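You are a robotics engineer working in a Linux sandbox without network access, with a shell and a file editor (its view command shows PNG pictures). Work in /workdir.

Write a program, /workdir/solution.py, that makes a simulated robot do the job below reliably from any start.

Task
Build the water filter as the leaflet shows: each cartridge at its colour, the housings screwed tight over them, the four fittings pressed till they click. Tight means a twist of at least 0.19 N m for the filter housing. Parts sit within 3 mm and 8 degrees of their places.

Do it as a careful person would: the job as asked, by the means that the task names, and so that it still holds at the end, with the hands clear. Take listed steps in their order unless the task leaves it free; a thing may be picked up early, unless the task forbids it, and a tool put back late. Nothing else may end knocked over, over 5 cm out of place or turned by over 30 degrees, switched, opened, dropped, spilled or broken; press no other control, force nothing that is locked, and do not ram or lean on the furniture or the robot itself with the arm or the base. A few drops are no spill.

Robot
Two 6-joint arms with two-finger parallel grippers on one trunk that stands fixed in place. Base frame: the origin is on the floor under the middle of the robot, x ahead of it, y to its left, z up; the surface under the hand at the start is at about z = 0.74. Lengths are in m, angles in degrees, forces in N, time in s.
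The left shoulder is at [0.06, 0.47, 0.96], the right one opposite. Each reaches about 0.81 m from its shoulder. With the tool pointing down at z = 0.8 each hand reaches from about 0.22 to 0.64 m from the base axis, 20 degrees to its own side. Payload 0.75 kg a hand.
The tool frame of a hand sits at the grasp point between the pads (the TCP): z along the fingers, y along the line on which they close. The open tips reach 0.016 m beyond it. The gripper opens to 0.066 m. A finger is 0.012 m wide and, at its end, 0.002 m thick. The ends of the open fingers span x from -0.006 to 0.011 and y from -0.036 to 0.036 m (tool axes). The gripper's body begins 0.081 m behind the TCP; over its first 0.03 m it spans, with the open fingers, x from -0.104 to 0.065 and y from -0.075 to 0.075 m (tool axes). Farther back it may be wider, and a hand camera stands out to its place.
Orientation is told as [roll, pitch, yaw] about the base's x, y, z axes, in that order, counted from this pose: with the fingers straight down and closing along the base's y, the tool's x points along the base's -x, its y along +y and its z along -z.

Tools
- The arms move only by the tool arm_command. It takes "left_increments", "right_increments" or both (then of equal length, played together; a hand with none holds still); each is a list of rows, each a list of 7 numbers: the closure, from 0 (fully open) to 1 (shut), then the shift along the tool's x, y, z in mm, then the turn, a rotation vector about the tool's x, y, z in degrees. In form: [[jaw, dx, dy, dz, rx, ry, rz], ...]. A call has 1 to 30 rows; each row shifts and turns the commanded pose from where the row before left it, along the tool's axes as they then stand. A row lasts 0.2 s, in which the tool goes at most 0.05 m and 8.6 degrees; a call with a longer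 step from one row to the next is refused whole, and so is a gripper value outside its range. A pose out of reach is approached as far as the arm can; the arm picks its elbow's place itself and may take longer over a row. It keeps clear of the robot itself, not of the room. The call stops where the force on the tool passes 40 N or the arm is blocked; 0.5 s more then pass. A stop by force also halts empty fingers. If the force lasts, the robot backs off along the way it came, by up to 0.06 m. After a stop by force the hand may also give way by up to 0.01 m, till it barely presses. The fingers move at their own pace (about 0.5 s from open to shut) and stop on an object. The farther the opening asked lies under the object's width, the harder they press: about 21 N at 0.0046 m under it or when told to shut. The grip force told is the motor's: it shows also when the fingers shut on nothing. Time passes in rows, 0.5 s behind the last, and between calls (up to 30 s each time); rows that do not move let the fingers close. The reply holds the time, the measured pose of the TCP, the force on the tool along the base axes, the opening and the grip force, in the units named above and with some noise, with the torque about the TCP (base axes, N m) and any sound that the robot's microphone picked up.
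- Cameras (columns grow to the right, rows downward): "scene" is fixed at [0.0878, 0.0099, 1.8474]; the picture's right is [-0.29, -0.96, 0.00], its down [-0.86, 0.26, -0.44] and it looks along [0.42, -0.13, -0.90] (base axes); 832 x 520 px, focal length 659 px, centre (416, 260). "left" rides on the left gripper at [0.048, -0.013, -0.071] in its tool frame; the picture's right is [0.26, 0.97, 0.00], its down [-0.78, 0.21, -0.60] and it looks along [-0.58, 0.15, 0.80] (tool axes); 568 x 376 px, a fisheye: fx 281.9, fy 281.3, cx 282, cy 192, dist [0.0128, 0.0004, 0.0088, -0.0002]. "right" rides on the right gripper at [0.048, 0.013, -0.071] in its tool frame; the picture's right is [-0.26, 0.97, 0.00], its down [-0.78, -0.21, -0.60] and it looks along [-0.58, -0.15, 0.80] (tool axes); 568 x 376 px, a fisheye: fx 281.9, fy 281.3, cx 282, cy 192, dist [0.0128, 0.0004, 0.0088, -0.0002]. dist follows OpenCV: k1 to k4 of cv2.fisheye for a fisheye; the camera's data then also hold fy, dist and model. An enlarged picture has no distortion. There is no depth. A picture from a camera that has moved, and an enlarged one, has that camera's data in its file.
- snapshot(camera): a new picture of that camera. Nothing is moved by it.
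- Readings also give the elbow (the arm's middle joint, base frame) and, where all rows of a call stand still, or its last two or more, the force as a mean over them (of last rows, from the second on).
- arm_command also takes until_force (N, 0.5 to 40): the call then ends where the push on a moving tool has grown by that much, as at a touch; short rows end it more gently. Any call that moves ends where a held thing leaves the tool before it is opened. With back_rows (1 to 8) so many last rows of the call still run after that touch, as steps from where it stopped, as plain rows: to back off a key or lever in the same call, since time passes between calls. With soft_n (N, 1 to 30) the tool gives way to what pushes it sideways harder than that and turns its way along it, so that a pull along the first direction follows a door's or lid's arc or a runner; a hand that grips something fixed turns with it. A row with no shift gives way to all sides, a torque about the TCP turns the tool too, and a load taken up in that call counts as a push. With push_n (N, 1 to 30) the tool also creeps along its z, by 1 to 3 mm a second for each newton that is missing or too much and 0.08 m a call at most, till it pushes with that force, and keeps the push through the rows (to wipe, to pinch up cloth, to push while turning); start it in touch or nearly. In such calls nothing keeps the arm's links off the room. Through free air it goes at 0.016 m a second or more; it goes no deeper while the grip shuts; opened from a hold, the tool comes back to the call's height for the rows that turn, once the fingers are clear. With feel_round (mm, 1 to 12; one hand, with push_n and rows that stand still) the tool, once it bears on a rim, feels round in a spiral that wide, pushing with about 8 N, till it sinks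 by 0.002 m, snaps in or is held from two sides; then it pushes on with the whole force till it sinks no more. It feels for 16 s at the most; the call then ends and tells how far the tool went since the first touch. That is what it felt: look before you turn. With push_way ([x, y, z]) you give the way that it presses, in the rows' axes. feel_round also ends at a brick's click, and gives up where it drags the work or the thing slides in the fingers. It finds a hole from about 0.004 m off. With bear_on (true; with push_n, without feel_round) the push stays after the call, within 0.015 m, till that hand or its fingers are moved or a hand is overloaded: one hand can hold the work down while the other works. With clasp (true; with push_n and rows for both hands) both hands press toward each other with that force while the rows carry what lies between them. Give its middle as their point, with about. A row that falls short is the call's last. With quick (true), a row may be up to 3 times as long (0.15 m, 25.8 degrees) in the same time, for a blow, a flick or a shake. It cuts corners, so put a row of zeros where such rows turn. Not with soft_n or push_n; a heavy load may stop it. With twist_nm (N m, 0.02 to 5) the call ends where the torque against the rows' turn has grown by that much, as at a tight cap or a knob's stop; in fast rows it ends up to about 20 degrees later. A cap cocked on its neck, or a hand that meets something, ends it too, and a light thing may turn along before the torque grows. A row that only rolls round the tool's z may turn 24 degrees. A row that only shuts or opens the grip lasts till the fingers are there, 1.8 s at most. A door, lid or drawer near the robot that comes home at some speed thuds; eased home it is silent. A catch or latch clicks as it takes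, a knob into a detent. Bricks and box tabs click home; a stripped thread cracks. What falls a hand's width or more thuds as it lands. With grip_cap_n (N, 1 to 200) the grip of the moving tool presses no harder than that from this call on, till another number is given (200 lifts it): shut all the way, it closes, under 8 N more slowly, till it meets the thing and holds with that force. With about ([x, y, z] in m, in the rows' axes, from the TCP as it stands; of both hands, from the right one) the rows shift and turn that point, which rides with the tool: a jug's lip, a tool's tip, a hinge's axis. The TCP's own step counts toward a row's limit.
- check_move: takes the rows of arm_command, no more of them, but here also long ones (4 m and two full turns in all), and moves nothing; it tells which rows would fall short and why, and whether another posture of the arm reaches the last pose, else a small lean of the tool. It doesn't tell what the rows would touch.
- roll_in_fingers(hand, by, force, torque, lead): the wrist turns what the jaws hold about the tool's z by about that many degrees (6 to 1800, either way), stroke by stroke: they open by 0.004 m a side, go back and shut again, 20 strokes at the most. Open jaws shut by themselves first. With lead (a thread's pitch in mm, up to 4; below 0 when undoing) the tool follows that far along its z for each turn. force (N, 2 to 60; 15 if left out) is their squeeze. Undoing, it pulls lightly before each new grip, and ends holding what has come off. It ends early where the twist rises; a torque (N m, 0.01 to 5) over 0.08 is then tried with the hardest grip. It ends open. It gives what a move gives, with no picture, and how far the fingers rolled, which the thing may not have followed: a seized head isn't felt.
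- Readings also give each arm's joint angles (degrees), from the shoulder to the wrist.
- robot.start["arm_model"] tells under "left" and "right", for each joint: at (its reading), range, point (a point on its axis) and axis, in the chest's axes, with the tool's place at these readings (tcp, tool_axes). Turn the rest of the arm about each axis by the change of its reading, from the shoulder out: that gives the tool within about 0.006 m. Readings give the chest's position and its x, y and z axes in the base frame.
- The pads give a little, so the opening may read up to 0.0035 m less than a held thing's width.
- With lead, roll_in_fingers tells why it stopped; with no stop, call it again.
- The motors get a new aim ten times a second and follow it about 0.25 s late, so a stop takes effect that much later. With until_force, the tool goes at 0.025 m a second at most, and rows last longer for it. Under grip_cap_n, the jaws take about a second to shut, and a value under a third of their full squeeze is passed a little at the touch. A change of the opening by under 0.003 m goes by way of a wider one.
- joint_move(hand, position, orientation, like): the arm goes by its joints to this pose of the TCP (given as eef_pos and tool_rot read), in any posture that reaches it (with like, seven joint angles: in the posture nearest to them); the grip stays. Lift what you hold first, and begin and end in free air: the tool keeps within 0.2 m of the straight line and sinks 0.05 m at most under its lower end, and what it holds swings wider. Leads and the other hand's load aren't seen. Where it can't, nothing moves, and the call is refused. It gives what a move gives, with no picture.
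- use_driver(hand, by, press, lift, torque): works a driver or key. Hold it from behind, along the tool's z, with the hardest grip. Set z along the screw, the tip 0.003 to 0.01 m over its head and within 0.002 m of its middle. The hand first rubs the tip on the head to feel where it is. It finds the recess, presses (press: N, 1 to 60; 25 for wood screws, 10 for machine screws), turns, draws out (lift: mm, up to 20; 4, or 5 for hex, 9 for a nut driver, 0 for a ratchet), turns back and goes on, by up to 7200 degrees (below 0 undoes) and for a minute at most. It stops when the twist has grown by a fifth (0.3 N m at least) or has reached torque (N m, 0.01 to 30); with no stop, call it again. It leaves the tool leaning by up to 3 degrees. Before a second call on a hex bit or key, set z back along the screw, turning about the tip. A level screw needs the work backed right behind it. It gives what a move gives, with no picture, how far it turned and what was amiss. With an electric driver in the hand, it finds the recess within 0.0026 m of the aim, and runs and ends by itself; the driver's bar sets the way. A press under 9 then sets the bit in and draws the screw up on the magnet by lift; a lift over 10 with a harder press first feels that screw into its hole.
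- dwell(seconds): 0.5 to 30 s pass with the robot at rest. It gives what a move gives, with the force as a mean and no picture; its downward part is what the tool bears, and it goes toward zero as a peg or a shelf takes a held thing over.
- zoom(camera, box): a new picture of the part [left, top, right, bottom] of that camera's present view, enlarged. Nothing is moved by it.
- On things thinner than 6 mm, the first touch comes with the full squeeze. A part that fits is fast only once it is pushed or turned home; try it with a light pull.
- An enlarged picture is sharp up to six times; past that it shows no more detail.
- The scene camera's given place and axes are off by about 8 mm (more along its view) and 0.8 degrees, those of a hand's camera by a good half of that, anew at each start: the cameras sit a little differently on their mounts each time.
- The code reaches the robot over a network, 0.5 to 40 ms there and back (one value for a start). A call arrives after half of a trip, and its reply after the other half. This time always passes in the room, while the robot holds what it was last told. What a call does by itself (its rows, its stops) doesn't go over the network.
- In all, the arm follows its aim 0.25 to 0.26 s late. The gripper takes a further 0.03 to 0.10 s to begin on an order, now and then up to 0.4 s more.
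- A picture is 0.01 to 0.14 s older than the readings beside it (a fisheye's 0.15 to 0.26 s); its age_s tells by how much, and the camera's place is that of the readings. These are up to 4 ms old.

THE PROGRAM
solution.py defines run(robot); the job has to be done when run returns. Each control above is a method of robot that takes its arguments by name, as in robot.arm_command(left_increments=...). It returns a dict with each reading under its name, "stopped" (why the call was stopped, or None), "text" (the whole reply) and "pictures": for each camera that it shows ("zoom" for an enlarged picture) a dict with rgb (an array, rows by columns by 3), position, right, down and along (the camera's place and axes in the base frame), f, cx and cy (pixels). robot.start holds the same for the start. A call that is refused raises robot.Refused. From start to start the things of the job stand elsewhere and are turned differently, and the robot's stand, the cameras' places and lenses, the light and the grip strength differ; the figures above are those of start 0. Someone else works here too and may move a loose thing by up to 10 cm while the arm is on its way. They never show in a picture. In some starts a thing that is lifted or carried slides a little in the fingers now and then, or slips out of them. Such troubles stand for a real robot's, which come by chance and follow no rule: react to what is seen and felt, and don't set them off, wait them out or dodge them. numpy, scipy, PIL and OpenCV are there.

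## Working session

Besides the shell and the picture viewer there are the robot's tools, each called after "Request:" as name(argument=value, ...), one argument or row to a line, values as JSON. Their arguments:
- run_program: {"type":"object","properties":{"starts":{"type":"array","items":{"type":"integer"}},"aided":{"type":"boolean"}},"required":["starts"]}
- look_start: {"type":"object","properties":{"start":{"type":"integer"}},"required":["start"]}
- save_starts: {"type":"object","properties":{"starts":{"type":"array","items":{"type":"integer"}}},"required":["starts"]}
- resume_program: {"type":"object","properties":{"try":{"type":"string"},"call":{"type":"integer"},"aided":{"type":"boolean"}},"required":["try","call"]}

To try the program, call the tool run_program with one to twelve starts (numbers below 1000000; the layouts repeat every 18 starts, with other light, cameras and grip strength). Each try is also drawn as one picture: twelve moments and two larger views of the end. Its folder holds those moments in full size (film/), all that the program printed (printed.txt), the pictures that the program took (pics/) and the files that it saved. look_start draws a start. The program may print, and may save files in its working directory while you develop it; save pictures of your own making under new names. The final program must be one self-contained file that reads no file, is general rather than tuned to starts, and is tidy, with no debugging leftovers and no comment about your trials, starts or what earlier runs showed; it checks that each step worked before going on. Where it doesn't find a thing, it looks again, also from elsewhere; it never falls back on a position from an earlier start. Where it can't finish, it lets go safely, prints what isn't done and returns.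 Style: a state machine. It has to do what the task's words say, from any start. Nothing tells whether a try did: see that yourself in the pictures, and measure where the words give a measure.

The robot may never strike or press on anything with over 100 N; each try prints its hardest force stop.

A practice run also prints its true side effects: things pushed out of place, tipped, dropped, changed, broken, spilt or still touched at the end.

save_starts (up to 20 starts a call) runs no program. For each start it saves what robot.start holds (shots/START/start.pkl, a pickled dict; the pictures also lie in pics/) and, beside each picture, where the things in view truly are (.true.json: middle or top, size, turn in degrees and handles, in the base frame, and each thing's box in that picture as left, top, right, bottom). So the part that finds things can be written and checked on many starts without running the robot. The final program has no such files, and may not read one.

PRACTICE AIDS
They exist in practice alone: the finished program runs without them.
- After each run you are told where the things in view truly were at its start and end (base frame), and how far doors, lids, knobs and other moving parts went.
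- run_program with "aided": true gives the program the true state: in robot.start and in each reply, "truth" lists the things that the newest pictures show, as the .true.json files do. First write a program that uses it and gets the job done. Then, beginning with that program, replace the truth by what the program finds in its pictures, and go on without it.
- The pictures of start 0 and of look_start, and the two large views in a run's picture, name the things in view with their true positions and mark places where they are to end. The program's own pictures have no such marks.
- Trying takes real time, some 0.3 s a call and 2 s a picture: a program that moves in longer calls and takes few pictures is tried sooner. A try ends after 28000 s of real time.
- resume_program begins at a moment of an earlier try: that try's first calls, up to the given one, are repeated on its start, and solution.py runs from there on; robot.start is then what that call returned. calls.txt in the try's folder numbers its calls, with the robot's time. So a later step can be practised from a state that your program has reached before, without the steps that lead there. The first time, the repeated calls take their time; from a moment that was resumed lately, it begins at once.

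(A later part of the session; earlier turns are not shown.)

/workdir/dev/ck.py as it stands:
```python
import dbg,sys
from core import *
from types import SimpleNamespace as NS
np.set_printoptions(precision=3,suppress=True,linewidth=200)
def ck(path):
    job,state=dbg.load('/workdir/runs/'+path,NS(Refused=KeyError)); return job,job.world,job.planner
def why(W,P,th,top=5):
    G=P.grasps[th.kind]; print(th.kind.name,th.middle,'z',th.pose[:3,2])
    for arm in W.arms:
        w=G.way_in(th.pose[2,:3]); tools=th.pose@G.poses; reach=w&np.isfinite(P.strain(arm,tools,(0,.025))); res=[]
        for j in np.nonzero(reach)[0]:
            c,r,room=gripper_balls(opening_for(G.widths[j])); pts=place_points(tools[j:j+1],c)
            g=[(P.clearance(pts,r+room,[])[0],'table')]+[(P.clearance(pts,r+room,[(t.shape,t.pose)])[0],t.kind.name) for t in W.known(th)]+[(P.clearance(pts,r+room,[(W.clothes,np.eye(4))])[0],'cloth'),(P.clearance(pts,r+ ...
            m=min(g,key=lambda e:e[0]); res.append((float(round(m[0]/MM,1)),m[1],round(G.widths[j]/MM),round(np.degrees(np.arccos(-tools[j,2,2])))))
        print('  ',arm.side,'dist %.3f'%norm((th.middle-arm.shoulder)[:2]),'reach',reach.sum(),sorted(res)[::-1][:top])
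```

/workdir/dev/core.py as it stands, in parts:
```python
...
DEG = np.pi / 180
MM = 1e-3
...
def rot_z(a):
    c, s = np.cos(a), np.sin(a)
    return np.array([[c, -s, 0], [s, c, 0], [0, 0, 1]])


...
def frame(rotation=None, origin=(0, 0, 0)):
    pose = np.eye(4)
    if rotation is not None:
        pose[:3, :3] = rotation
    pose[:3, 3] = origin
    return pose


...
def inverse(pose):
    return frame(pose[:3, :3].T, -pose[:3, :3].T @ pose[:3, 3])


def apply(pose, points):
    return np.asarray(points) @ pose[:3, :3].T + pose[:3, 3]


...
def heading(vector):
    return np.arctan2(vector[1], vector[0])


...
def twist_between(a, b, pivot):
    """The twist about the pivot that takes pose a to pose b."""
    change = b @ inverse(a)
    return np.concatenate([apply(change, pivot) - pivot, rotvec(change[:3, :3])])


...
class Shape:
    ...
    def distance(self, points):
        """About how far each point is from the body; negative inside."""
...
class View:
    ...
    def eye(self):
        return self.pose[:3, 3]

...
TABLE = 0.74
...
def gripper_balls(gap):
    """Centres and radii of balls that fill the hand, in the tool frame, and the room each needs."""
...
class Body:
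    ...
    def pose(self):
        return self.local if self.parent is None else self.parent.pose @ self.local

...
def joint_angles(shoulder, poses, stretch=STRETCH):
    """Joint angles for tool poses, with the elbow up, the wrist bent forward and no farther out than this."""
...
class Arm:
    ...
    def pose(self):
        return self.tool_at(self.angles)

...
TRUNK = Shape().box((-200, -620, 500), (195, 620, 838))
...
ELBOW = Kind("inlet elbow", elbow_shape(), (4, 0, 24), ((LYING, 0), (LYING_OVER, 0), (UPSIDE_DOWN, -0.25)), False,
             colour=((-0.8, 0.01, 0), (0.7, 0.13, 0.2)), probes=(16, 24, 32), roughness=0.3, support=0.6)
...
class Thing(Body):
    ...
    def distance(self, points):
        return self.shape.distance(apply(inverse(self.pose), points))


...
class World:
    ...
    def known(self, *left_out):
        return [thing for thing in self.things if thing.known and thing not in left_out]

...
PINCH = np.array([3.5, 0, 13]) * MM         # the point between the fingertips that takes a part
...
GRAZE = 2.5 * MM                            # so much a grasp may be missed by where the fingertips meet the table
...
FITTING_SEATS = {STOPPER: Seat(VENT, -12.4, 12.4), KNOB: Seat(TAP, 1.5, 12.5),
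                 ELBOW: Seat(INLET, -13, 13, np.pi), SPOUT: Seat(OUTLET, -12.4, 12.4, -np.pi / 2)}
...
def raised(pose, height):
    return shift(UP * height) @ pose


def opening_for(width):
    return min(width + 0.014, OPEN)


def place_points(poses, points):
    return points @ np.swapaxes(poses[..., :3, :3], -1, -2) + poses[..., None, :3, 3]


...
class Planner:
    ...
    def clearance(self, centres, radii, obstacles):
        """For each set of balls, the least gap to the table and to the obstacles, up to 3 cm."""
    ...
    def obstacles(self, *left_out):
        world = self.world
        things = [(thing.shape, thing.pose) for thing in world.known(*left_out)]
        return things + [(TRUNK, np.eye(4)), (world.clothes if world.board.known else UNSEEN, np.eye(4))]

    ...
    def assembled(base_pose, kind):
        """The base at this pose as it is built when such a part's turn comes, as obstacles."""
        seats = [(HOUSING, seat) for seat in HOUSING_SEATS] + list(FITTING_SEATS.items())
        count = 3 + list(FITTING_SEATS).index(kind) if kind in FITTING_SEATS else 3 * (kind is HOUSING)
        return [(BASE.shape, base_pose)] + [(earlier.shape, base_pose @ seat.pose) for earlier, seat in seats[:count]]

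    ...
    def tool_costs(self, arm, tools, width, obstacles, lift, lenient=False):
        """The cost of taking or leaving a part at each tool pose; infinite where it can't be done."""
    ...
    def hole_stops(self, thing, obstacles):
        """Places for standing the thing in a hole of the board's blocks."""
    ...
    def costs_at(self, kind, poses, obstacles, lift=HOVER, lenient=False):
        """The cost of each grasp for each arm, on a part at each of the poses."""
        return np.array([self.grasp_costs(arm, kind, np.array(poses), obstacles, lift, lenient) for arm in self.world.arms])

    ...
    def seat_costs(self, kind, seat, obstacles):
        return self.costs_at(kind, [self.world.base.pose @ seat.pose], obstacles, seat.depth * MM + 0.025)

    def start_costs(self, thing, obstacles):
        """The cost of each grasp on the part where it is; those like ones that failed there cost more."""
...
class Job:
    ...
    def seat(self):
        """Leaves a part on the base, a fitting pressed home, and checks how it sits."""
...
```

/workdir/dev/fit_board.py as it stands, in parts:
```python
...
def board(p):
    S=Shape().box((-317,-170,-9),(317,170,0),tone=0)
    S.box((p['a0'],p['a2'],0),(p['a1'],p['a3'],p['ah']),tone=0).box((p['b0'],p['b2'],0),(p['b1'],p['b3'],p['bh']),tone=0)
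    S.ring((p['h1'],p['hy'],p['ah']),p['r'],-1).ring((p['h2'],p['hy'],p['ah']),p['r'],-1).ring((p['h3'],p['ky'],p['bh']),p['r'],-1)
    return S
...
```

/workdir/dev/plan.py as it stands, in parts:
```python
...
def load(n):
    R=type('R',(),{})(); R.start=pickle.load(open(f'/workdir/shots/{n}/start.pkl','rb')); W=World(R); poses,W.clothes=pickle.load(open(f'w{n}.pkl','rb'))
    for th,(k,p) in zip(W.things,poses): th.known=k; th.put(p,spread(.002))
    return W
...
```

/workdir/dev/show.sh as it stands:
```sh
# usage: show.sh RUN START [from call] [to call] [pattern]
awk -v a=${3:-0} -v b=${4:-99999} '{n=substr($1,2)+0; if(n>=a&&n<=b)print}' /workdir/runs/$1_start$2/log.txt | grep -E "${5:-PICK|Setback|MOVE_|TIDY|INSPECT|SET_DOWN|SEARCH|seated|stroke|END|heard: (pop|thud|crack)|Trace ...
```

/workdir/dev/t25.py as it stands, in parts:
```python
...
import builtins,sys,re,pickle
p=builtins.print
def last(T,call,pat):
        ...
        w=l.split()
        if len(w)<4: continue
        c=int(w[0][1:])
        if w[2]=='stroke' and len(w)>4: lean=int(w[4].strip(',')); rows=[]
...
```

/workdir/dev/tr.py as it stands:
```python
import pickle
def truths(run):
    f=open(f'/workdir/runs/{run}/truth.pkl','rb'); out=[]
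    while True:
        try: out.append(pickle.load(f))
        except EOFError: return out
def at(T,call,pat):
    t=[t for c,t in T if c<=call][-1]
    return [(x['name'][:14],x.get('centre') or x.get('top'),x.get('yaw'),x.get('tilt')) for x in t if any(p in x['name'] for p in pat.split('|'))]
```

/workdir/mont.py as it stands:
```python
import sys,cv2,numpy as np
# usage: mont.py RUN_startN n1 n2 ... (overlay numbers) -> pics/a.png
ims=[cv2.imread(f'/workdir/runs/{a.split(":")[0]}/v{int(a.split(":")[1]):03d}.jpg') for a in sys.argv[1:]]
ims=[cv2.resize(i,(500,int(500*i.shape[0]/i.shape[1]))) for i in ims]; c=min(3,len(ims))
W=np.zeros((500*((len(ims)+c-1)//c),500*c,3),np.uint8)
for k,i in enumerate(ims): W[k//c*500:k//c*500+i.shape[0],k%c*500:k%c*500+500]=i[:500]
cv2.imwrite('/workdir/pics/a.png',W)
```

```bash
cd /workdir/dev; sed -i 's/c=int(w\[0\]\[1:\])/c=int(w[0][1:]) if w[0][1:].isdigit() else 0/; s/^p=builtins.print/p=builtins.print/' t25.py; grep -m2 -n 'stroke' ../runs/022_start43/log.txt; grep -m1 CHOOSE ../runs/022_start43/log.txt; sed -i 's/if len(w)<4: continue/if len(w)<3: continue/' t25.py; python3 t25.py 022 36 38 39 42 43 44 45 49 53
```

```text
28:[32 t52]   stroke ('right', 38, 100)
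29:[32 t52]   stroke ('right', 62, 30)
[21 t13] CHOOSE 
36 30 900+150:-4,9,13,13,-2,-6,-12,-10,-5,-0,9,12 1050+36:13,23,17,36,94 1086+5:-0,78 1091+5:5,57 1096+10:-13,30,73
38 22 870+145:-14,3,5,-7,1,-6,-6,-5,-3 1015+70:4,-6,0,3,15,19,67 1085+5:-2,60 1090+5:4,46 1095+5:8,38
39 38 980+70:-2,10,8,6,9,11,5 1050+39:0,-21,-5,52* 1089+10:0,27,40 1099+5:7,67 1104+5:-5,65*
42 38 980+135:-8,-3,6,3,-6,-3,0,-6,4,8,28,56 1115+5:8,59* 1120+5:-1,66 1125+5:-3,41
43 38 990+91:16,-19,-15,-6,-24,-10,-2,52* 1081+15:3,24*,23*,37* 1096+5:6,59 1101+5:-5,41
43 38 1000+48:15,24,29,25,28,26,22,26,44 1048+41:-3,3,12,36,34,61 1089+5:7,41* 1094+5:-10,51 1099+5:1,52
43 30 945+135:-1,-9,-6,-1,-2,-17,-10,-1,-24,-6,36,103 1080+5:5,54 1085+5:-8,38 1090+5:-1,55
44 38 1000+80:-5,2,2,15,15,19,23,22,41 1080+18:-4,2,47 1098+5:13,42 1103+5:-2,59
44 30 900+134:-8,-8,-5,-7,8,1,6,5,16,37 1034+16:14,11,21 1050+54:2,-6,-10,24,33,33,81 1104+5:4,70 1109+5:20,53 1114+10:1,30,65
45 38 920+115:4,-5,1,5,-3,-2,-7,-4,3,7 1035+52:-6,1,2,10,60 1087+5:4,49 1092+15:5,35,28,45 1107+5:-8,44
49 30 980+122:-1,-4,5,-5,2,-2,-16,-14,-3,17,46 1102+5:14,54 1107+5:2,50 1112+5:3,69
53 38 935+85:3,-0,10,8,0,-15,-23,-16 1020+85:2,-4,-3,14,10,8,30,33,42 1105+5:15,47 1110+10:2,34,42 1120+5:2,60
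53 38 1000+104:26,-0,14,9,6,0,11,6,61 1104+15:10,35,26,51 1119+5:-7,53 1124+5:3,74
53 14 930+155:-3,9,13,13,5,0,-2,-2,-8,-4,-7,6,30 1085+13:7,71 1098+5:-3,58 1103+10:0,35,73
```

```bash
cd /workdir/dev; cat > t26.py <<'E'
from ck import *
import builtins,sys,ck as K
p=builtins.print; K.print=p
for path in ('022_start42/ck523.pkl','022_start45/ck505.pkl'):
    job,W,P=ck(path); th=[t for t in W.parts if t.kind is ELBOW][0]; seat=FITTING_SEATS[ELBOW]
    ob=P.obstacles(th)
    p(path,'base',W.base.pose[:3,3],heading(W.base.pose[:,0])/DEG,'board',W.board.middle,'home',job.board_home)
    p(' start',P.start_costs(th,ob).min(1),'seat',P.seat_costs(ELBOW,seat,ob).min((1,2)))
    why(W,P,th,3)
    keep=th.local; th.local=W.base.pose@seat.pose; why(W,P,th,6); th.local=keep
    for dx in (0,-.01,-.02,-.03):
        row=[]
        for dyaw in (-10,-5,0,5,10):
            b=frame(rot_z(dyaw*DEG)@W.base.pose[:3,:3],W.base.pose[:3,3]+(dx,0,0))
            row.append(P.costs_at(ELBOW,[b@seat.pose],P.assembled(b,ELBOW),0.038).min())
        p('  dx',dx,np.array(row))
E
python3 t26.py
```

```text
022_start42/ck523.pkl base [ 0.483 -0.131  0.778] 179.9204585517371 board [ 0.372 -0.169  0.748] home [ 0.437 -0.172  0.749]
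 start [0.008 0.016] seat [inf inf]
inlet elbow [0.267 0.092 0.775] z [-0.004 -0.025  1.   ]
   right dist 0.599 reach 69 [(14.8, 'board', 18, 13), (14.2, 'board', 18, 25), (13.7, 'board', 18, 35)]
   left dist 0.433 reach 203 [(15.7, 'board', 18, 1), (15.0, 'board', 18, 11), (14.8, 'board', 18, 13)]
inlet elbow [ 0.591 -0.094  0.788] z [ 0.017 -0.003  1.   ]
   right dist 0.651 reach 95 [(-4.2, 'housing', 18, 57), (-6.5, 'housing', 18, 50), (-7.2, 'housing', 18, 50), (-8.1, 'housing', 18, 42), (-8.2, 'housing', 18, 57), (-8.8, 'housing', 18, 42)]
   left dist 0.776 reach 0 []
  dx 0 [  inf   inf   inf   inf 2.053]
  dx -0.01 [  inf   inf   inf 2.209 1.852]
  dx -0.02 [  inf   inf 2.378 1.91  1.54 ]
  dx -0.03 [  inf 2.652 1.819 1.648 1.314]
022_start45/ck505.pkl base [ 0.495 -0.09   0.78 ] 172.7737578642412 board [ 0.374 -0.112  0.748] home [ 0.466 -0.112  0.749]
 start [0.156 0.623] seat [  inf 2.459]
inlet elbow [ 0.299 -0.07   0.757] z [0.822 0.57  0.002]
   right dist 0.466 reach 51 [(5.5, 'board', 39, 1), (5.4, 'board', 39, 3), (5.2, 'board', 39, 5)]
   left dist 0.592 reach 6 [(5.2, 'board', 39, 5), (4.6, 'board', 39, 13), (2.9, 'trunk', 39, 21)]
inlet elbow [ 0.608 -0.066  0.789] z [ 0.014 -0.001  1.   ]
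   right dist 0.681 reach 71 [(-18.6, 'housing', 18, 42), (-18.6, 'housing', 18, 42), (-23.4, 'housing', 18, 33), (-23.7, 'housing', 18, 42), (-23.7, 'housing', 18, 42), (-24.0, 'housing', 18, 33)]
   left dist 0.767 reach 1 [(3.3, 'vent stopper', 18, 57)]
  dx 0 [  inf   inf 2.459 2.227 1.553]
  dx -0.01 [  inf   inf   inf 1.629 1.323]
  dx -0.02 [  inf   inf 1.788 1.309 1.182]
  dx -0.03 [1.913 1.851 1.514 1.391 1.278]
```

```bash
cd /workdir; ls runs/022_start42/film | head -20; python3 - <<'E'
import cv2,glob,numpy as np
ims=[]
for s in (42,45,43,39):
    fs=sorted(glob.glob(f'/workdir/runs/022_start{s}/pics/*scene.png')); im=cv2.imread(fs[0]); ims.append(im[90:520,60:780])
cv2.imwrite('/workdir/pics/a.png',np.vstack([np.hstack(ims[:2]),np.hstack(ims[2:])]))
E
```

```text
00_0s.png
01_26s.png
02_68s.png
03_113s.png
04_159s.png
05_206s.png
06_293s.png
07_369s.png
08_521s.png
09_645s.png
10_842s.png
11_933s.png
```

View /workdir/pics/a.png

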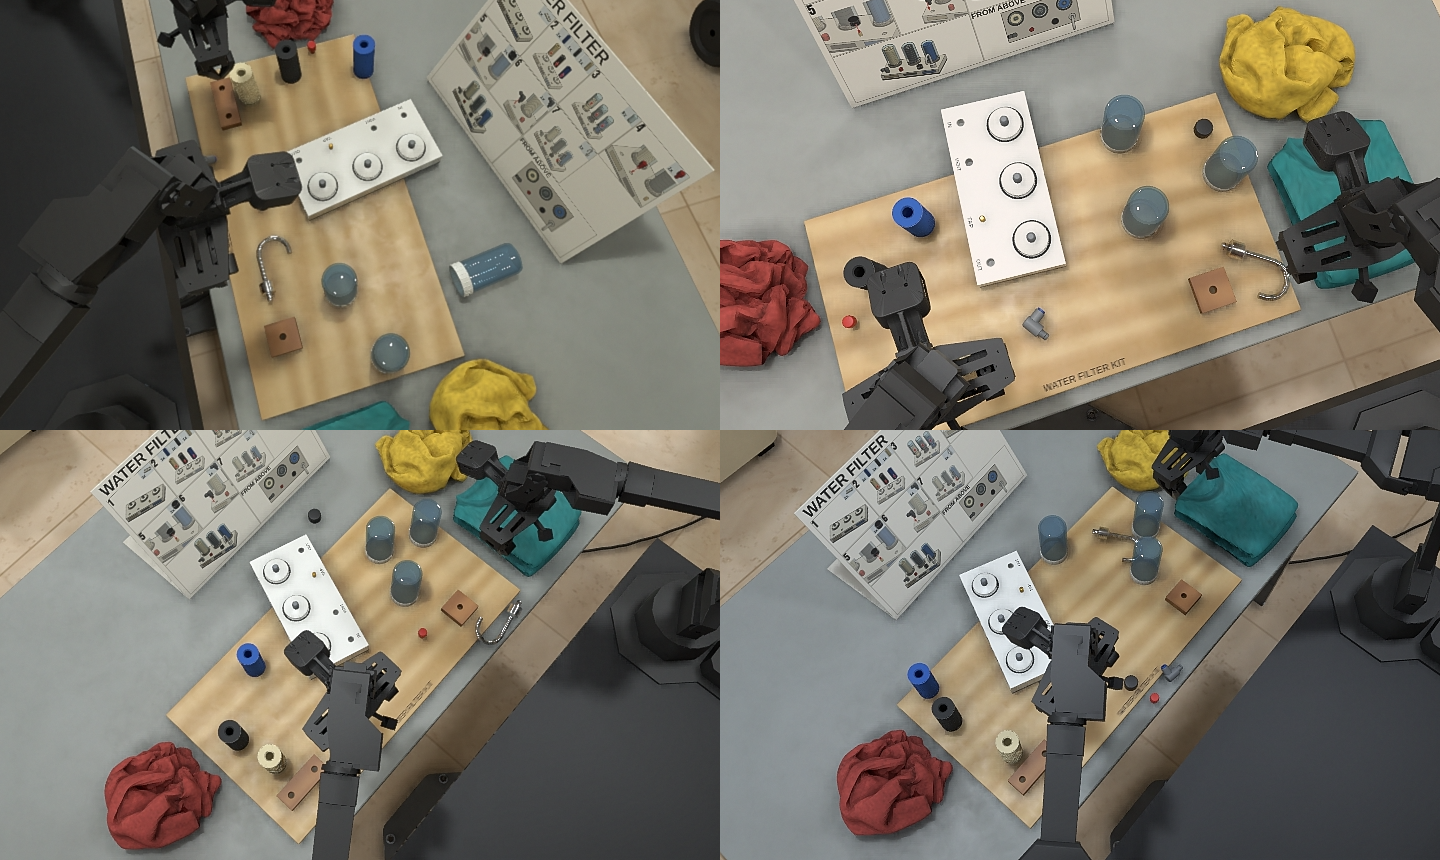

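```bash
cd /workdir/dev; W=130 sh show.sh 022 41 464 484 'see#.*elbow|grip|push|lower| go|seated|!!'; python3 - <<'E'
from tr import *
T=truths('022_start41')
print([(c,[x[1:] for x in at([(c,t)],c,'elbow')]) for c,t in T if 465<=c<=484 and at([(c,t)],c,'elbow')])
E
cd ..; python3 mont.py 022_start41:149 022_start41:153 022_start41:155
```

```text
[466 t675] go left [ -61 51 61 24 104 -147] err [ 0.3 1.2 -1.9] [ 0.3 0.4 -0.1]
[467 t675] see#143 inlet elbow True sup 0.93 n 209 st 0.8 [-0.2 -0.2 -0.5] [ 0.3 0.3 -0.8]
[469 t677] see#144 inlet elbow True sup 0.94 n 199 st 0.7 [-0.3 0.1 -0.2] [ 0. -0. 0.]
[471 t679] grip 0 gap 0.0163 32.6 F [1.9, -4.8, 6.5]
[473 t681] see#145 inlet elbow True sup 0.86 n 282 st 1.4 [0. 0.6 0.8] [-3.1 0.2 -0. ]
[474 t687] go left [-50 50 64 5 20 -6] err [-1.5 1.1 -1.5] [ 0. 0.4 -0.2]
[475 t687] see#147 inlet elbow True sup 0.90 n 105 st 0.4 [ 0.1 -0.2 -0.2] [ 0.1 -0. -0.3]
[477 t689] see#149 inlet elbow True sup 0.87 n 90 st 0.3 [ 0.2 -0.2 -0.1] [-0.1 -0.2 -0.2]
[480 t693] !! heard: snap 
[480 t693] lower -> -0.2 off [ 0.4 -0.5 -0.2]
[481 t694] push [-0. -0. -1.5] F [-4.8, 6.4, 11.0] [-104.4 -37.6 -13.3]
[482 t695] grip 0.032 gap 0.0321 0.0 F [-1.0, 1.6, 1.4]
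[484 t697] see#151 inlet elbow True sup 0.93 n 113 st 2.8 [ 0.2 -0.6 0.1] [ 0. -0. -8.6]
[484 t697] seated inlet elbow True [-104.9 -37.6 -13.2] tilt 0.4 yaw 171.4
[(465, [([0.339, 0.141, 0.771], -61.0, 0)]), (466, [([0.339, 0.141, 0.771], -61.0, 0)]), (467, [([0.339, 0.141, 0.771], -61.0, 0)]), (468, [([0.339, 0.141, 0.771], -61.0, 0)]), (469, [([0.339, 0.141, 0.771], -61.0, 0)]), (470, [([0.339, 0.141, 0.771], -61.0, 0)]), (471, [([0.34, 0.143, 0.771], -70.0, 3)]), (472, [([0.339, 0.142, 0.817], -70.0, 3)]), (473, [([0.339, 0.142, 0.817], -70.0, 3)]), (474, [([0.521, -0.055, 0.823], 159.0, 0)]), (475, [([0.521, -0.055, 0.823], 159.0, 0)]), (476, [([0.522, -0.056, 0.803], 160.0, 1)]), (477, [([0.522, -0.056, 0.803], 160.0, 1)]), (478, [([0.522, -0.056, 0.803], 160.0, 1)]), (479, [([0.522, -0.057, 0.796], 160.0, 0)]), (480, [([0.522, -0.057, 0.79], 160.0, 0)]), (481, [([0.522, -0.057, 0.79], 160.0, 0)]), (482, [([0.522, -0.057, 0.79], 160.0, 0)]), (483, [([0.522, -0.057, 0.79], 160.0, 0)]), (484, [([0.522, -0.057, 0.79], 160.0, 0)])]
```

```bash
cd /workdir; python3 mont.py 022_start41:144 022_start41:145 022_start41:147 022_start41:149 022_start41:151 022_start49:160
```

```text
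(no output)
```

View /workdir/pics/a.png

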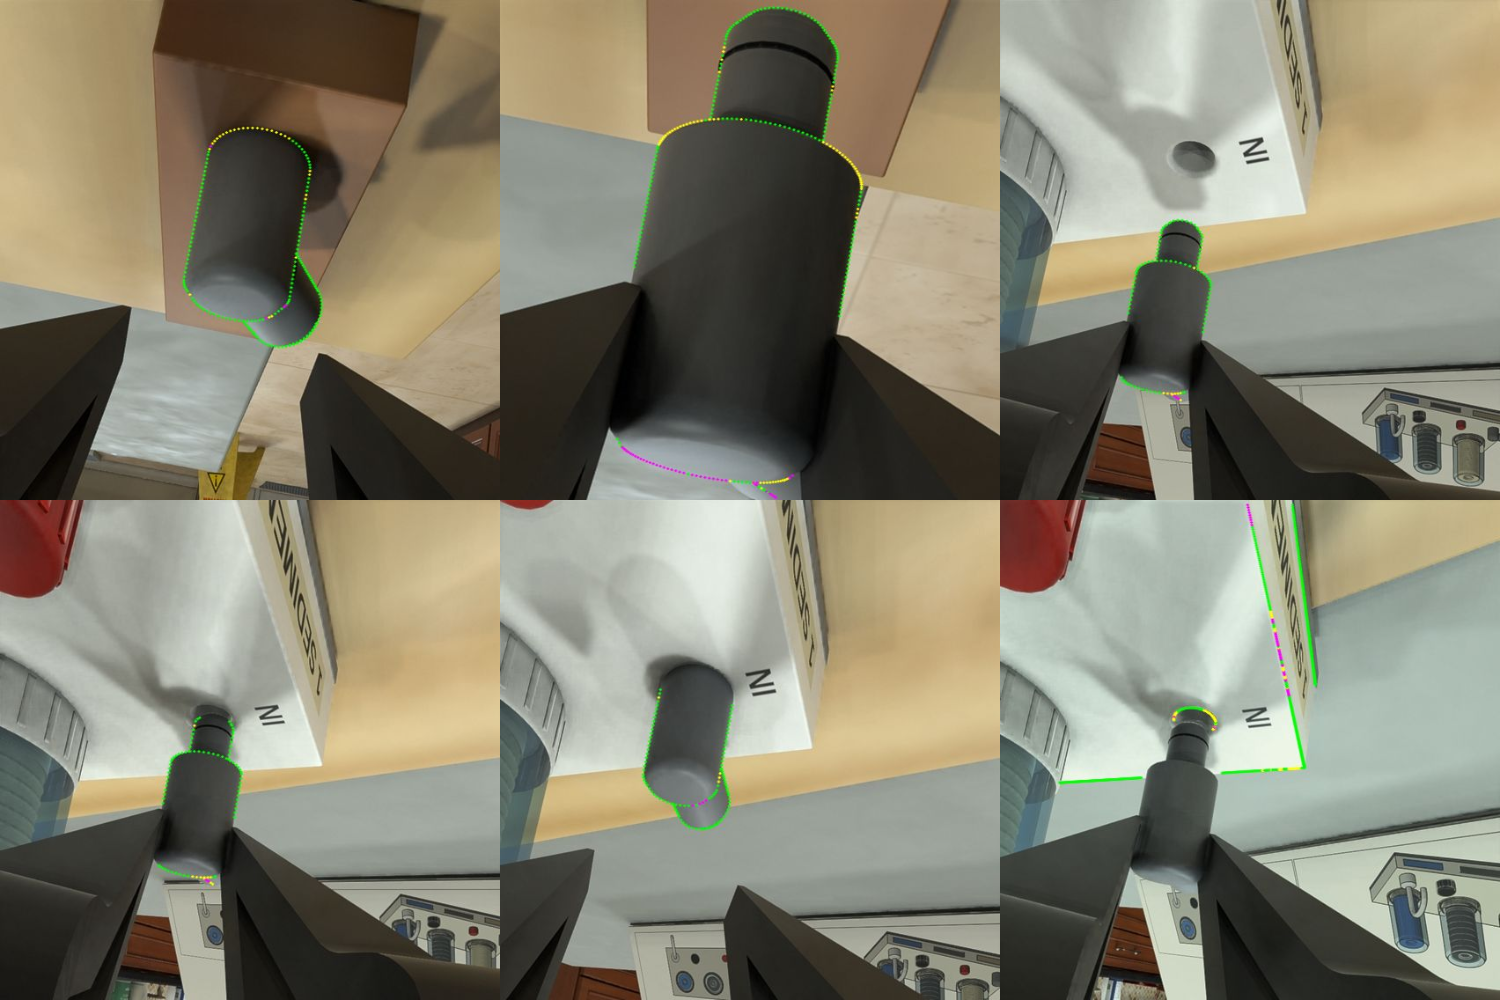

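```bash
cd /workdir/dev; cat > t27.py <<'E'
from ck import *
import builtins,sys,ck as K
p=builtins.print; K.print=p
for path in ('41/ck517','41/ck569','44/ck642','43/ck748','53/ck716','53/ck916'):
    job,W,P=ck('022_start'+path+'.pkl'); leg=job.leg; th=leg.thing; arm=leg.arm; st=leg.stop
    d=twist_between(inverse(leg.grasp),th.local,PINCH)
    for name,loc in (('plan',inverse(leg.grasp)),('real',th.local)):
        tool=raised(st.pose@inverse(loc),GRAZE)
        c,r,room=gripper_balls(opening_for(leg.width)); r=r+room-np.maximum(room/2,2*MM); pts=place_points(tool[None],c)
        g=[(P.clearance(pts,r,[])[0],'table')]+[(P.clearance(pts,r,[(t.shape,t.pose)])[0],t.kind.name) for t in W.known(th)]+[(P.clearance(pts,r,[(W.clothes,np.eye(4))])[0],'cloth'),(P.clearance(pts,r,[(TRUNK,np.eye(4))])[0],'trunk')]
        m=min(g,key=lambda e:e[0])
        p(path,name,arm.side,'clear %.1f'%(m[0]/MM),m[1],'q',((joint_angles(arm.shoulder,tool)-arm.errors[:6])/DEG).round(),'lean %.0f'%np.degrees(np.arccos(-tool[2,2])),(d[:3]/MM).round(1),(d[3:]/DEG).round(1))
    ob=P.obstacles(th); stops=P.hole_stops(th,ob)
    tools=raised(np.array([s.pose for s in stops])@inverse(th.local),GRAZE); c=P.tool_costs(arm,tools,leg.width,ob,0.03,True); p('   feasible alternatives',np.isfinite(c).sum(),np.sort(c)[:4])
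E
python3 t27.py; W=130 sh show.sh 022 53 669 702 'see#.*spout|grip|!!|Setb';  W=130 sh show.sh 022 49 609 619 'see#.*spout|grip|!!|Setb|line'
```

```text
41/ck517 plan right clear 6.2 trunk q [ 71.  53.  75. -77.  20. -86.] lean 51 [ 1.  -0.1  1.2] [-3.  -4.6  1.8]
41/ck517 real right clear -2.0 table q [  71.   52.   80. -105.   18.  -60.] lean 55 [ 1.  -0.1  1.2] [-3.  -4.6  1.8]
   feasible alternatives 0 [inf inf inf inf]
41/ck569 plan right clear 7.9 board q [ 75.  57.  64. -65.  36.  93.] lean 51 [ 1.8  0.1 -0.5] [4.9 7.4 4. ]
41/ck569 real right clear -3.9 trunk q [ 75.  56.  72. -90.  31. 113.] lean 58 [ 1.8  0.1 -0.5] [4.9 7.4 4. ]
   feasible alternatives 5 [0.399 0.402 0.452 0.855]
44/ck642 plan right clear 8.6 board q [ 70.  51.  80. -77.  30. -74.] lean 51 [-1.9 -0.3 -0.1] [-2.3 -4.5  1.4]
44/ck642 real right clear -0.1 table q [ 70.  50.  83. -93.  30. -60.] lean 55 [-1.9 -0.3 -0.1] [-2.3 -4.5  1.4]
   feasible alternatives 1 [1.476   inf   inf   inf]
43/ck748 plan left clear 10.1 board q [-56.  21. 119.  -8.  29.  24.] lean 12 [ 1.1 -0.1 -3.4] [-0.8 14.3  1.2]
43/ck748 real left clear 6.1 board q [-53.  20. 129. -57.  14.  74.] lean 26 [ 1.1 -0.1 -3.4] [-0.8 14.3  1.2]
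   feasible alternatives 11 [0.13  0.136 0.139 0.144]
53/ck716 plan left clear 8.6 board q [-25.  38. 109. -73.  53. -43.] lean 51 [2.7 0.1 0.2] [-1.7 -4.1  3.7]
53/ck716 real left clear -3.1 table q [-24.  39. 110. -79.  54. -40.] lean 55 [2.7 0.1 0.2] [-1.7 -4.1  3.7]
   feasible alternatives 0 [inf inf inf inf]
53/ck916 plan right clear 8.8 board q [ 47.  43.  90. -27.  81. -32.] lean 43 [1.2 0.  1.5] [ 5.8 -9.2 -1.5]
53/ck916 real right clear -1.5 board q [ 47.  51.  79. -26.  94. -32.] lean 52 [1.2 0.  1.5] [ 5.8 -9.2 -1.5]
   feasible alternatives 2 [0.65  1.164   inf   inf]
[673 t1168] see#169 spout True sup 0.71 n 331 st 1.1 [ 0.5 0. -0.1] [ 0.6 -3.3 -0.1]
[675 t1170] see#170 spout True sup 0.71 n 314 st 0.9 [ 0.1 -0.1 -2.1] [ 0.7 -1.9 -0. ]
[677 t1173] grip 0 gap 0.0208 24.3 F [1.1, 1.7, 8.3]
[678 t1174] !! stopped in row 4 (right hand): the held thing left the tool; the commanded pose is now the measured one
[679 t1174] Setback: the spout slipped out of the fingers.
[687 t1180] see#171 spout True sup 0.86 n 261 st 0.8 [ 0.1 0.9 -0.8] [-0.5 4.5 3.5]
[691 t1202] see#172 spout True sup 0.71 n 346 st 0.9 [-0.1 0. -0.6] [ 2.3 2.4 -0.2]
[693 t1204] see#173 spout True sup 0.69 n 317 st 1.8 [-0.5 0. -0.8] [-3.5 -3. -0.1]
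[698 t1210] grip 0 gap 0.0 19.6 F [6.0, 6.6, -2.5]
[699 t1211] grip 0.0389 gap 0.039 0.1 F [0.1, -0.6, -2.4]
[700 t1212] Setback: the fingers missed the spout.
[611 t930] see#181 spout True sup 0.88 n 290 st 2.3 [-0.6 -1.4 -1.7] [ 1.4 0.7 -0.1]
[612 t931] line z 0.788 err [-0.3 1. 0.8] [-0.1 0.1 -0.2] F [-3.0, 1.1, 3.2]
[613 t931] see#182 spout True sup 0.89 n 271 st 1.7 [ 0.5 -0.3 -0.9] [-0.8 0.4 0.1]
[614 t933] line z 0.769 err [1.9 0.9 6.2] [ 0.2 0.2 -0.8] F [-9.3, 1.3, 20.9]
[615 t934] line z 0.769 err [3.8 0.3 5.7] [ 0.1 0.3 -1.1] F [-8.2, 4.2, 23.0]
[616 t936] line z 0.769 err [ 3.7 -0.3 4.7] [-0.2 -0.1 -0.9] F [-0.3, 5.8, 24.2]
[617 t936] grip 0.0389 gap 0.0385 0.1 F [-1.0, 2.8, 26.2]
[618 t938] line z 0.8182 err [-2.5 -2.1 -6.1] [-0. 0.4 0.1] F [4.2, -0.4, -3.6]
[618 t938] Setback: the fingers missed the spout.
```

```bash
cd /workdir; python3 mont.py 022_start53:169 022_start53:170 022_start53:173 022_start49:182 022_start44:181 022_start44:182; cd dev; python3 - <<'E'
from tr import *
for run,a,b in (('022_start53',672,700),('022_start49',610,618),('022_start44',632,640)):
    T=truths(run); last=None; out=[]
    for c,t in T:
        r=[(x['centre'],x['yaw'],x['tilt'],x['foot_top_z']) for x in t if x['name']=='spout']
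        if a<=c<=b and r and r!=last: out.append((c,r[0])); last=r
    print(run,*out,sep='\n  ')
E
```

```text
022_start53
  (672, ([0.325, -0.142, 0.753], 61.0, 89, [0.74, 0.767]))
  (677, ([0.324, -0.142, 0.754], 1.0, 89, [0.739, 0.769]))
  (678, ([0.325, -0.142, 0.753], 59.0, 89, [0.74, 0.767]))
  (698, ([0.324, -0.142, 0.753], 56.0, 89, [0.74, 0.767]))
  (699, ([0.324, -0.142, 0.753], 58.0, 89, [0.74, 0.767]))
022_start49
  (610, ([0.379, -0.375, 0.759], 80.0, 96, [0.74, 0.777]))
022_start44
  (632, ([0.328, -0.192, 0.753], -13.0, 90, [0.741, 0.766]))
  (638, ([0.328, -0.192, 0.753], 38.0, 90, [0.741, 0.766]))
  (639, ([0.327, -0.192, 0.797], 37.0, 90, [0.784, 0.81]))
```

View /workdir/pics/a.png

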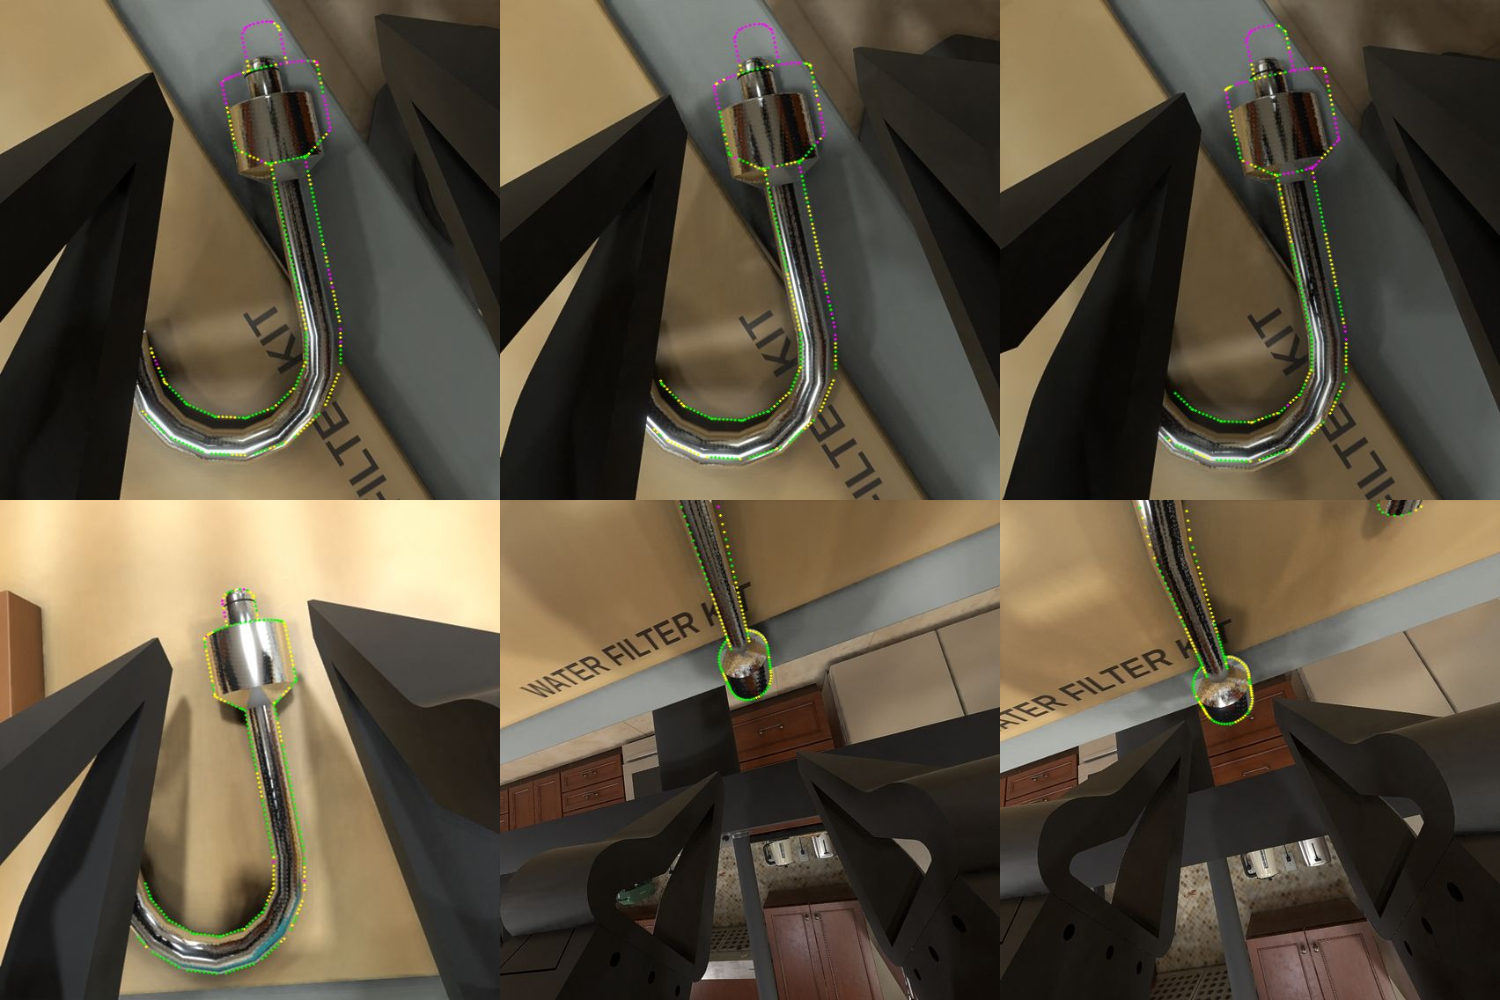

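```bash
cd /workdir/dev; cat > t28.py <<'E'
from ck import *
import builtins,sys,ck as K
p=builtins.print; K.print=p
job,W,P=ck('022_start49/ck609.pkl'); leg=job.leg; th=leg.thing; tool=th.pose@leg.grasp
c,r,room=gripper_balls(opening_for(leg.width)); pts=apply(tool,c)
p(tool[:3,3],tool[:3,2],tool[:3,0])
for name,sh,po in [(t.kind.name,t.shape,t.pose) for t in W.known()]+[('cloth',W.clothes,np.eye(4))]:
    d=sh.distance(apply(inverse(po),pts))-r
    if d.min()<.02: p(name,round(d.min()/MM,1),c[d.argmin()]/MM,pts[d.argmin()])
d=pts[:,2]-r-TABLE; p('table',d.min()/MM,c[d.argmin()]/MM,pts[d.argmin()])
E
python3 t28.py;  W=130 sh show.sh 022 37 409 432 'see#|grip|!!|Setb|PUT'; W=130 sh show.sh 022 36 292 302 'see|grip|!!|Setb|PUT|survey' | cut -c1-130;  W=130 sh show.sh 022 43 708 719 'see#|grip|!!|Setb|line'; W=130 sh show.sh 022 53 768 777 'see#|grip|!!|Setb|line';  W=130 sh show.sh 022 43 150 192 '!!|lower'; grep -h 'stopped' ../runs/022_start*/log.txt | sed 's/.*!! //; s/row [0-9]*//; s/[0-9.]* N/N/' | cut -c1-90 | sort | uniq -c
```

```text
[ 0.403 -0.353  0.771] [ 0.004  0.724 -0.689] [-0.019  0.689  0.724]
board 11.0 [ -0.646 -20.57   15.   ] [ 0.382 -0.342  0.759]
spout 7.1 [ 3.918 20.57  15.   ] [ 0.423 -0.339  0.763]
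table 11.619322478444326 [ -98.   -8. -106.] [ 0.396 -0.497  0.773]
[413 t584] see#121 vent stopper True sup 0.82 n 167 st 1.6 [ 1.2 -1. -0.2] [-0.5 0.1 -0.1]
[416 t586] see#122 vent stopper True sup 0.84 n 165 st 2.0 [ 0.7 -0.6 -1.1] [-0.1 -0.1 0. ]
[420 t591] grip 0 gap 0.0146 25.6 F [5.5, -3.9, 0.3]
[422 t592] see#123 vent stopper True sup 0.89 n 248 st 1.4 [-0.7 0.5 0.2] [-3.1 0.2 0. ]
[422 t592] PUT 
[425 t603] see#124 filter base False sup 0.00 n 51 st 0.0 [-0. 0. 0.] [-0. 0. -0.]
[425 t603] see#125 filter base False sup 0.22 n 143 st 1.7 [-12.1 1.2 0.1] [-0. 0. -2.1]
[425 t603] Setback: the filter base is not where it was.
[431 t612] see#126 filter base True sup 0.75 n 678 st 0.8 [-1.6 3.8 0.1] [ 0.3 -0.3 -0.7]
[431 t612] PUT 
[294 t443] see#85 housing False sup 0.06 n 463 st 1.7 [-0.7 1.7 0.7] [-0.2 -0.2 -0. ]
[294 t443] see#86 housing False sup 0.05 n 451 st 0.8 [-1.5 2.6 -0. ] [ 0.5 0.2 -0. ]
[294 t443] Setback: the housing is not where it was.
[301 t450] see#87 housing True sup 0.81 n 376 st 2.1 [-1.5 -1.1 0.4] [-0.1 -0.1 0. ]
[301 t450] survey boa(476,-123,749;0) bas(415,-111,782;0) lea(834,-60,872;1) car(485,-55,837;0) car(406,-89,837;0) car(327,-124,83
[710 t1183] see#205 spout True sup 0.55 n 246 st 3.1 [ 1.9 0.6 -0.9] [ 2.5 -8.8 -0. ]
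[711 t1185] line z 0.84 err [ 0.2 1.1 -0.3] [ 0.2 0.1 -0. ] F [3.3, -5.4, -1.8]
[712 t1186] line z 0.813 err [ 0.2 -0.4 -0.4] [ 0. -0.1 -0.3] F [1.0, -1.4, 1.9]
[713 t1186] see#206 spout True sup 0.62 n 270 st 3.2 [ 0. -0.4 -5. ] [-2.1 -7.6 0. ]
[714 t1188] line z 0.8149 err [-0.8 0.7 -1.9] [-0.2 0.2 -0.1] F [3.1, -5.4, -2.7]
[715 t1189] line z 0.7969 err [ 0.5 -0.9 13.3] [-0.4 -0.5 -0.7] F [-8.5, 8.7, 33.7]
[716 t1191] !! stopped in row 3 (left hand): the force on the tool passed its limit at 40 N (the readings are from after the 
[716 t1191] line z 0.7969 err [ 0.3 -1.6 13.5] [-0.2 -1. -1.1] F [-2.4, 0.8, 8.8]
[717 t1191] grip 0.0389 gap 0.0383 0.1 F [-0.8, 0.9, 4.4]
[718 t1193] line z 0.8555 err [ 2.2 -1.4 2.9] [-0.8 -0.1 0.3] F [-0.7, 1.6, -4.3]
[718 t1193] Setback: the fingers missed the spout.
[770 t1339] see#201 spout True sup 0.88 n 231 st 2.6 [-0.5 -1.1 -2.4] [-4.1 0.5 6.3]
[771 t1340] line z 0.8036 err [-1.6 -0.8 -2.1] [-0.1 0.3 -0.2] F [0.3, 0.3, 2.3]
[772 t1340] see#202 spout True sup 0.86 n 238 st 1.2 [-0.2 -0.4 -0.3] [-0.5 -0. 0.5]
[773 t1342] line z 0.7853 err [2.1 3.2 6.3] [ 0.3 -0.4 0.6] F [-6.6, -3.4, 13.9]
[774 t1343] line z 0.7853 err [2.6 3.2 6.6] [ 0.4 -1.1 0.6] F [-4.2, 0.8, 18.5]
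[775 t1344] line z 0.7853 err [1.4 2.7 5.8] [ 0.2 -0.8 0.5] F [-5.8, 0.7, 20.0]
[776 t1345] grip 0.0389 gap 0.0387 0.0 F [-6.8, 0.4, 21.5]
[777 t1347] line z 0.836 err [-0.8 -2. -3.6] [-0.1 0.8 -0.2] F [-1.5, -0.8, -4.2]
[777 t1347] Setback: the fingers missed the spout.
[161 t260] lower -> 17.0 off [ 1.8 2.8 17. ]
[170 t269] lower -> 14.6 off [ 1.9 2.5 14.6]
[177 t277] lower -> 14.8 off [ 0.8 2.3 14.8]
[188 t289] lower -> 0.4 off [3.1 1.4 0.4]
      1 stopped in  (left hand): the force on the tool passed its limit at N (the readings are fro
      2 stopped in  (right hand): the held thing left the tool; the commanded pose is now the meas
```

```bash
cd /workdir/dev; cat > t29.py <<'E'
from ck import *
import builtins,sys,glob
p=builtins.print
dbg.Grasps=lambda k:None
for s in (36,37,38,39,40,41,42,43,44,45,49,53):
    cks=sorted(int(f.split('ck')[-1][:-4]) for f in glob.glob(f'/workdir/runs/022_start{s}/ck*.pkl'))
    out=[]
    for k in (cks[1],cks[-1]):
        job,state=dbg.load(f'/workdir/runs/022_start{s}/ck{k}.pkl',NS(Refused=KeyError)); W=job.world
        if k==cks[1]: B=inverse(W.board.pose)
        L=apply(B,W.clothes.points).reshape(-1,30,3)/MM
        out.append(' '.join(f"[x{l[:,0].min():.0f}..{l[:,0].max():.0f} y{l[:,1].min():.0f}..{l[:,1].max():.0f}]" for l in L))
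    p(s,out[0],'' if out[0]==out[1] else '\n   -> '+out[1])
E
python3 t29.py; cd ..; python3 mont.py 022_start43:205 022_start43:206 022_start53:202 022_start37:125 022_start36:86 022_start36:87
```

```text
36 [x342..522 y-170..30] [x335..521 y70..236] [x-509..-358 y-11..154] 
37 [x348..518 y-162..33] [x333..518 y78..233] [x-512..-352 y-1..154] 
   -> [x343..508 y-167..23] [x328..513 y73..223] [x-517..-357 y-16..139]
38 [x352..516 y-169..32] [x338..518 y71..237] [x-508..-348 y-9..152] 
39 [x348..518 y-163..37] [x333..518 y77..237] [x-512..-352 y-5..150] 
40 [x360..520 y-147..33] [x347..521 y78..233] [x-509..-340 y-5..150] 
41 [x357..522 y-160..36] [x343..523 y80..236] [x-512..-337 y-2..153] 
42 [x346..426 y99..234] [x-520..-330 y-4..142] 
43 [x353..518 y-164..36] [x337..518 y81..236] [x-512..-352 y-7..148] 
44 [x346..516 y-159..31] [x330..515 y81..236] [x-514..-354 y-6..144] 
45 [x357..523 y-140..50] [x341..521 y95..255] [x-513..-338 y9..164] 
49 [x341..381 y142..212] [x-549..-359 y-2..153] 
53 [x359..519 y-160..41] [x344..524 y80..245] [x-516..-336 y-2..153] [ WARN:0@0.014] global loadsave.cpp:275 findDecoder imread_('/workdir/runs/022_start36/v087.jpg'): can't open/read file: check file path/integrity
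Traceback (most recent call last):
  File "/workdir/mont.py", line 4, in <module>
    ims=[cv2.resize(i,(500,int(500*i.shape[0]/i.shape[1]))) for i in ims]; c=min(3,len(ims))
                                   ^^^^^^^
AttributeError: 'NoneType' object has no attribute 'shape'
```

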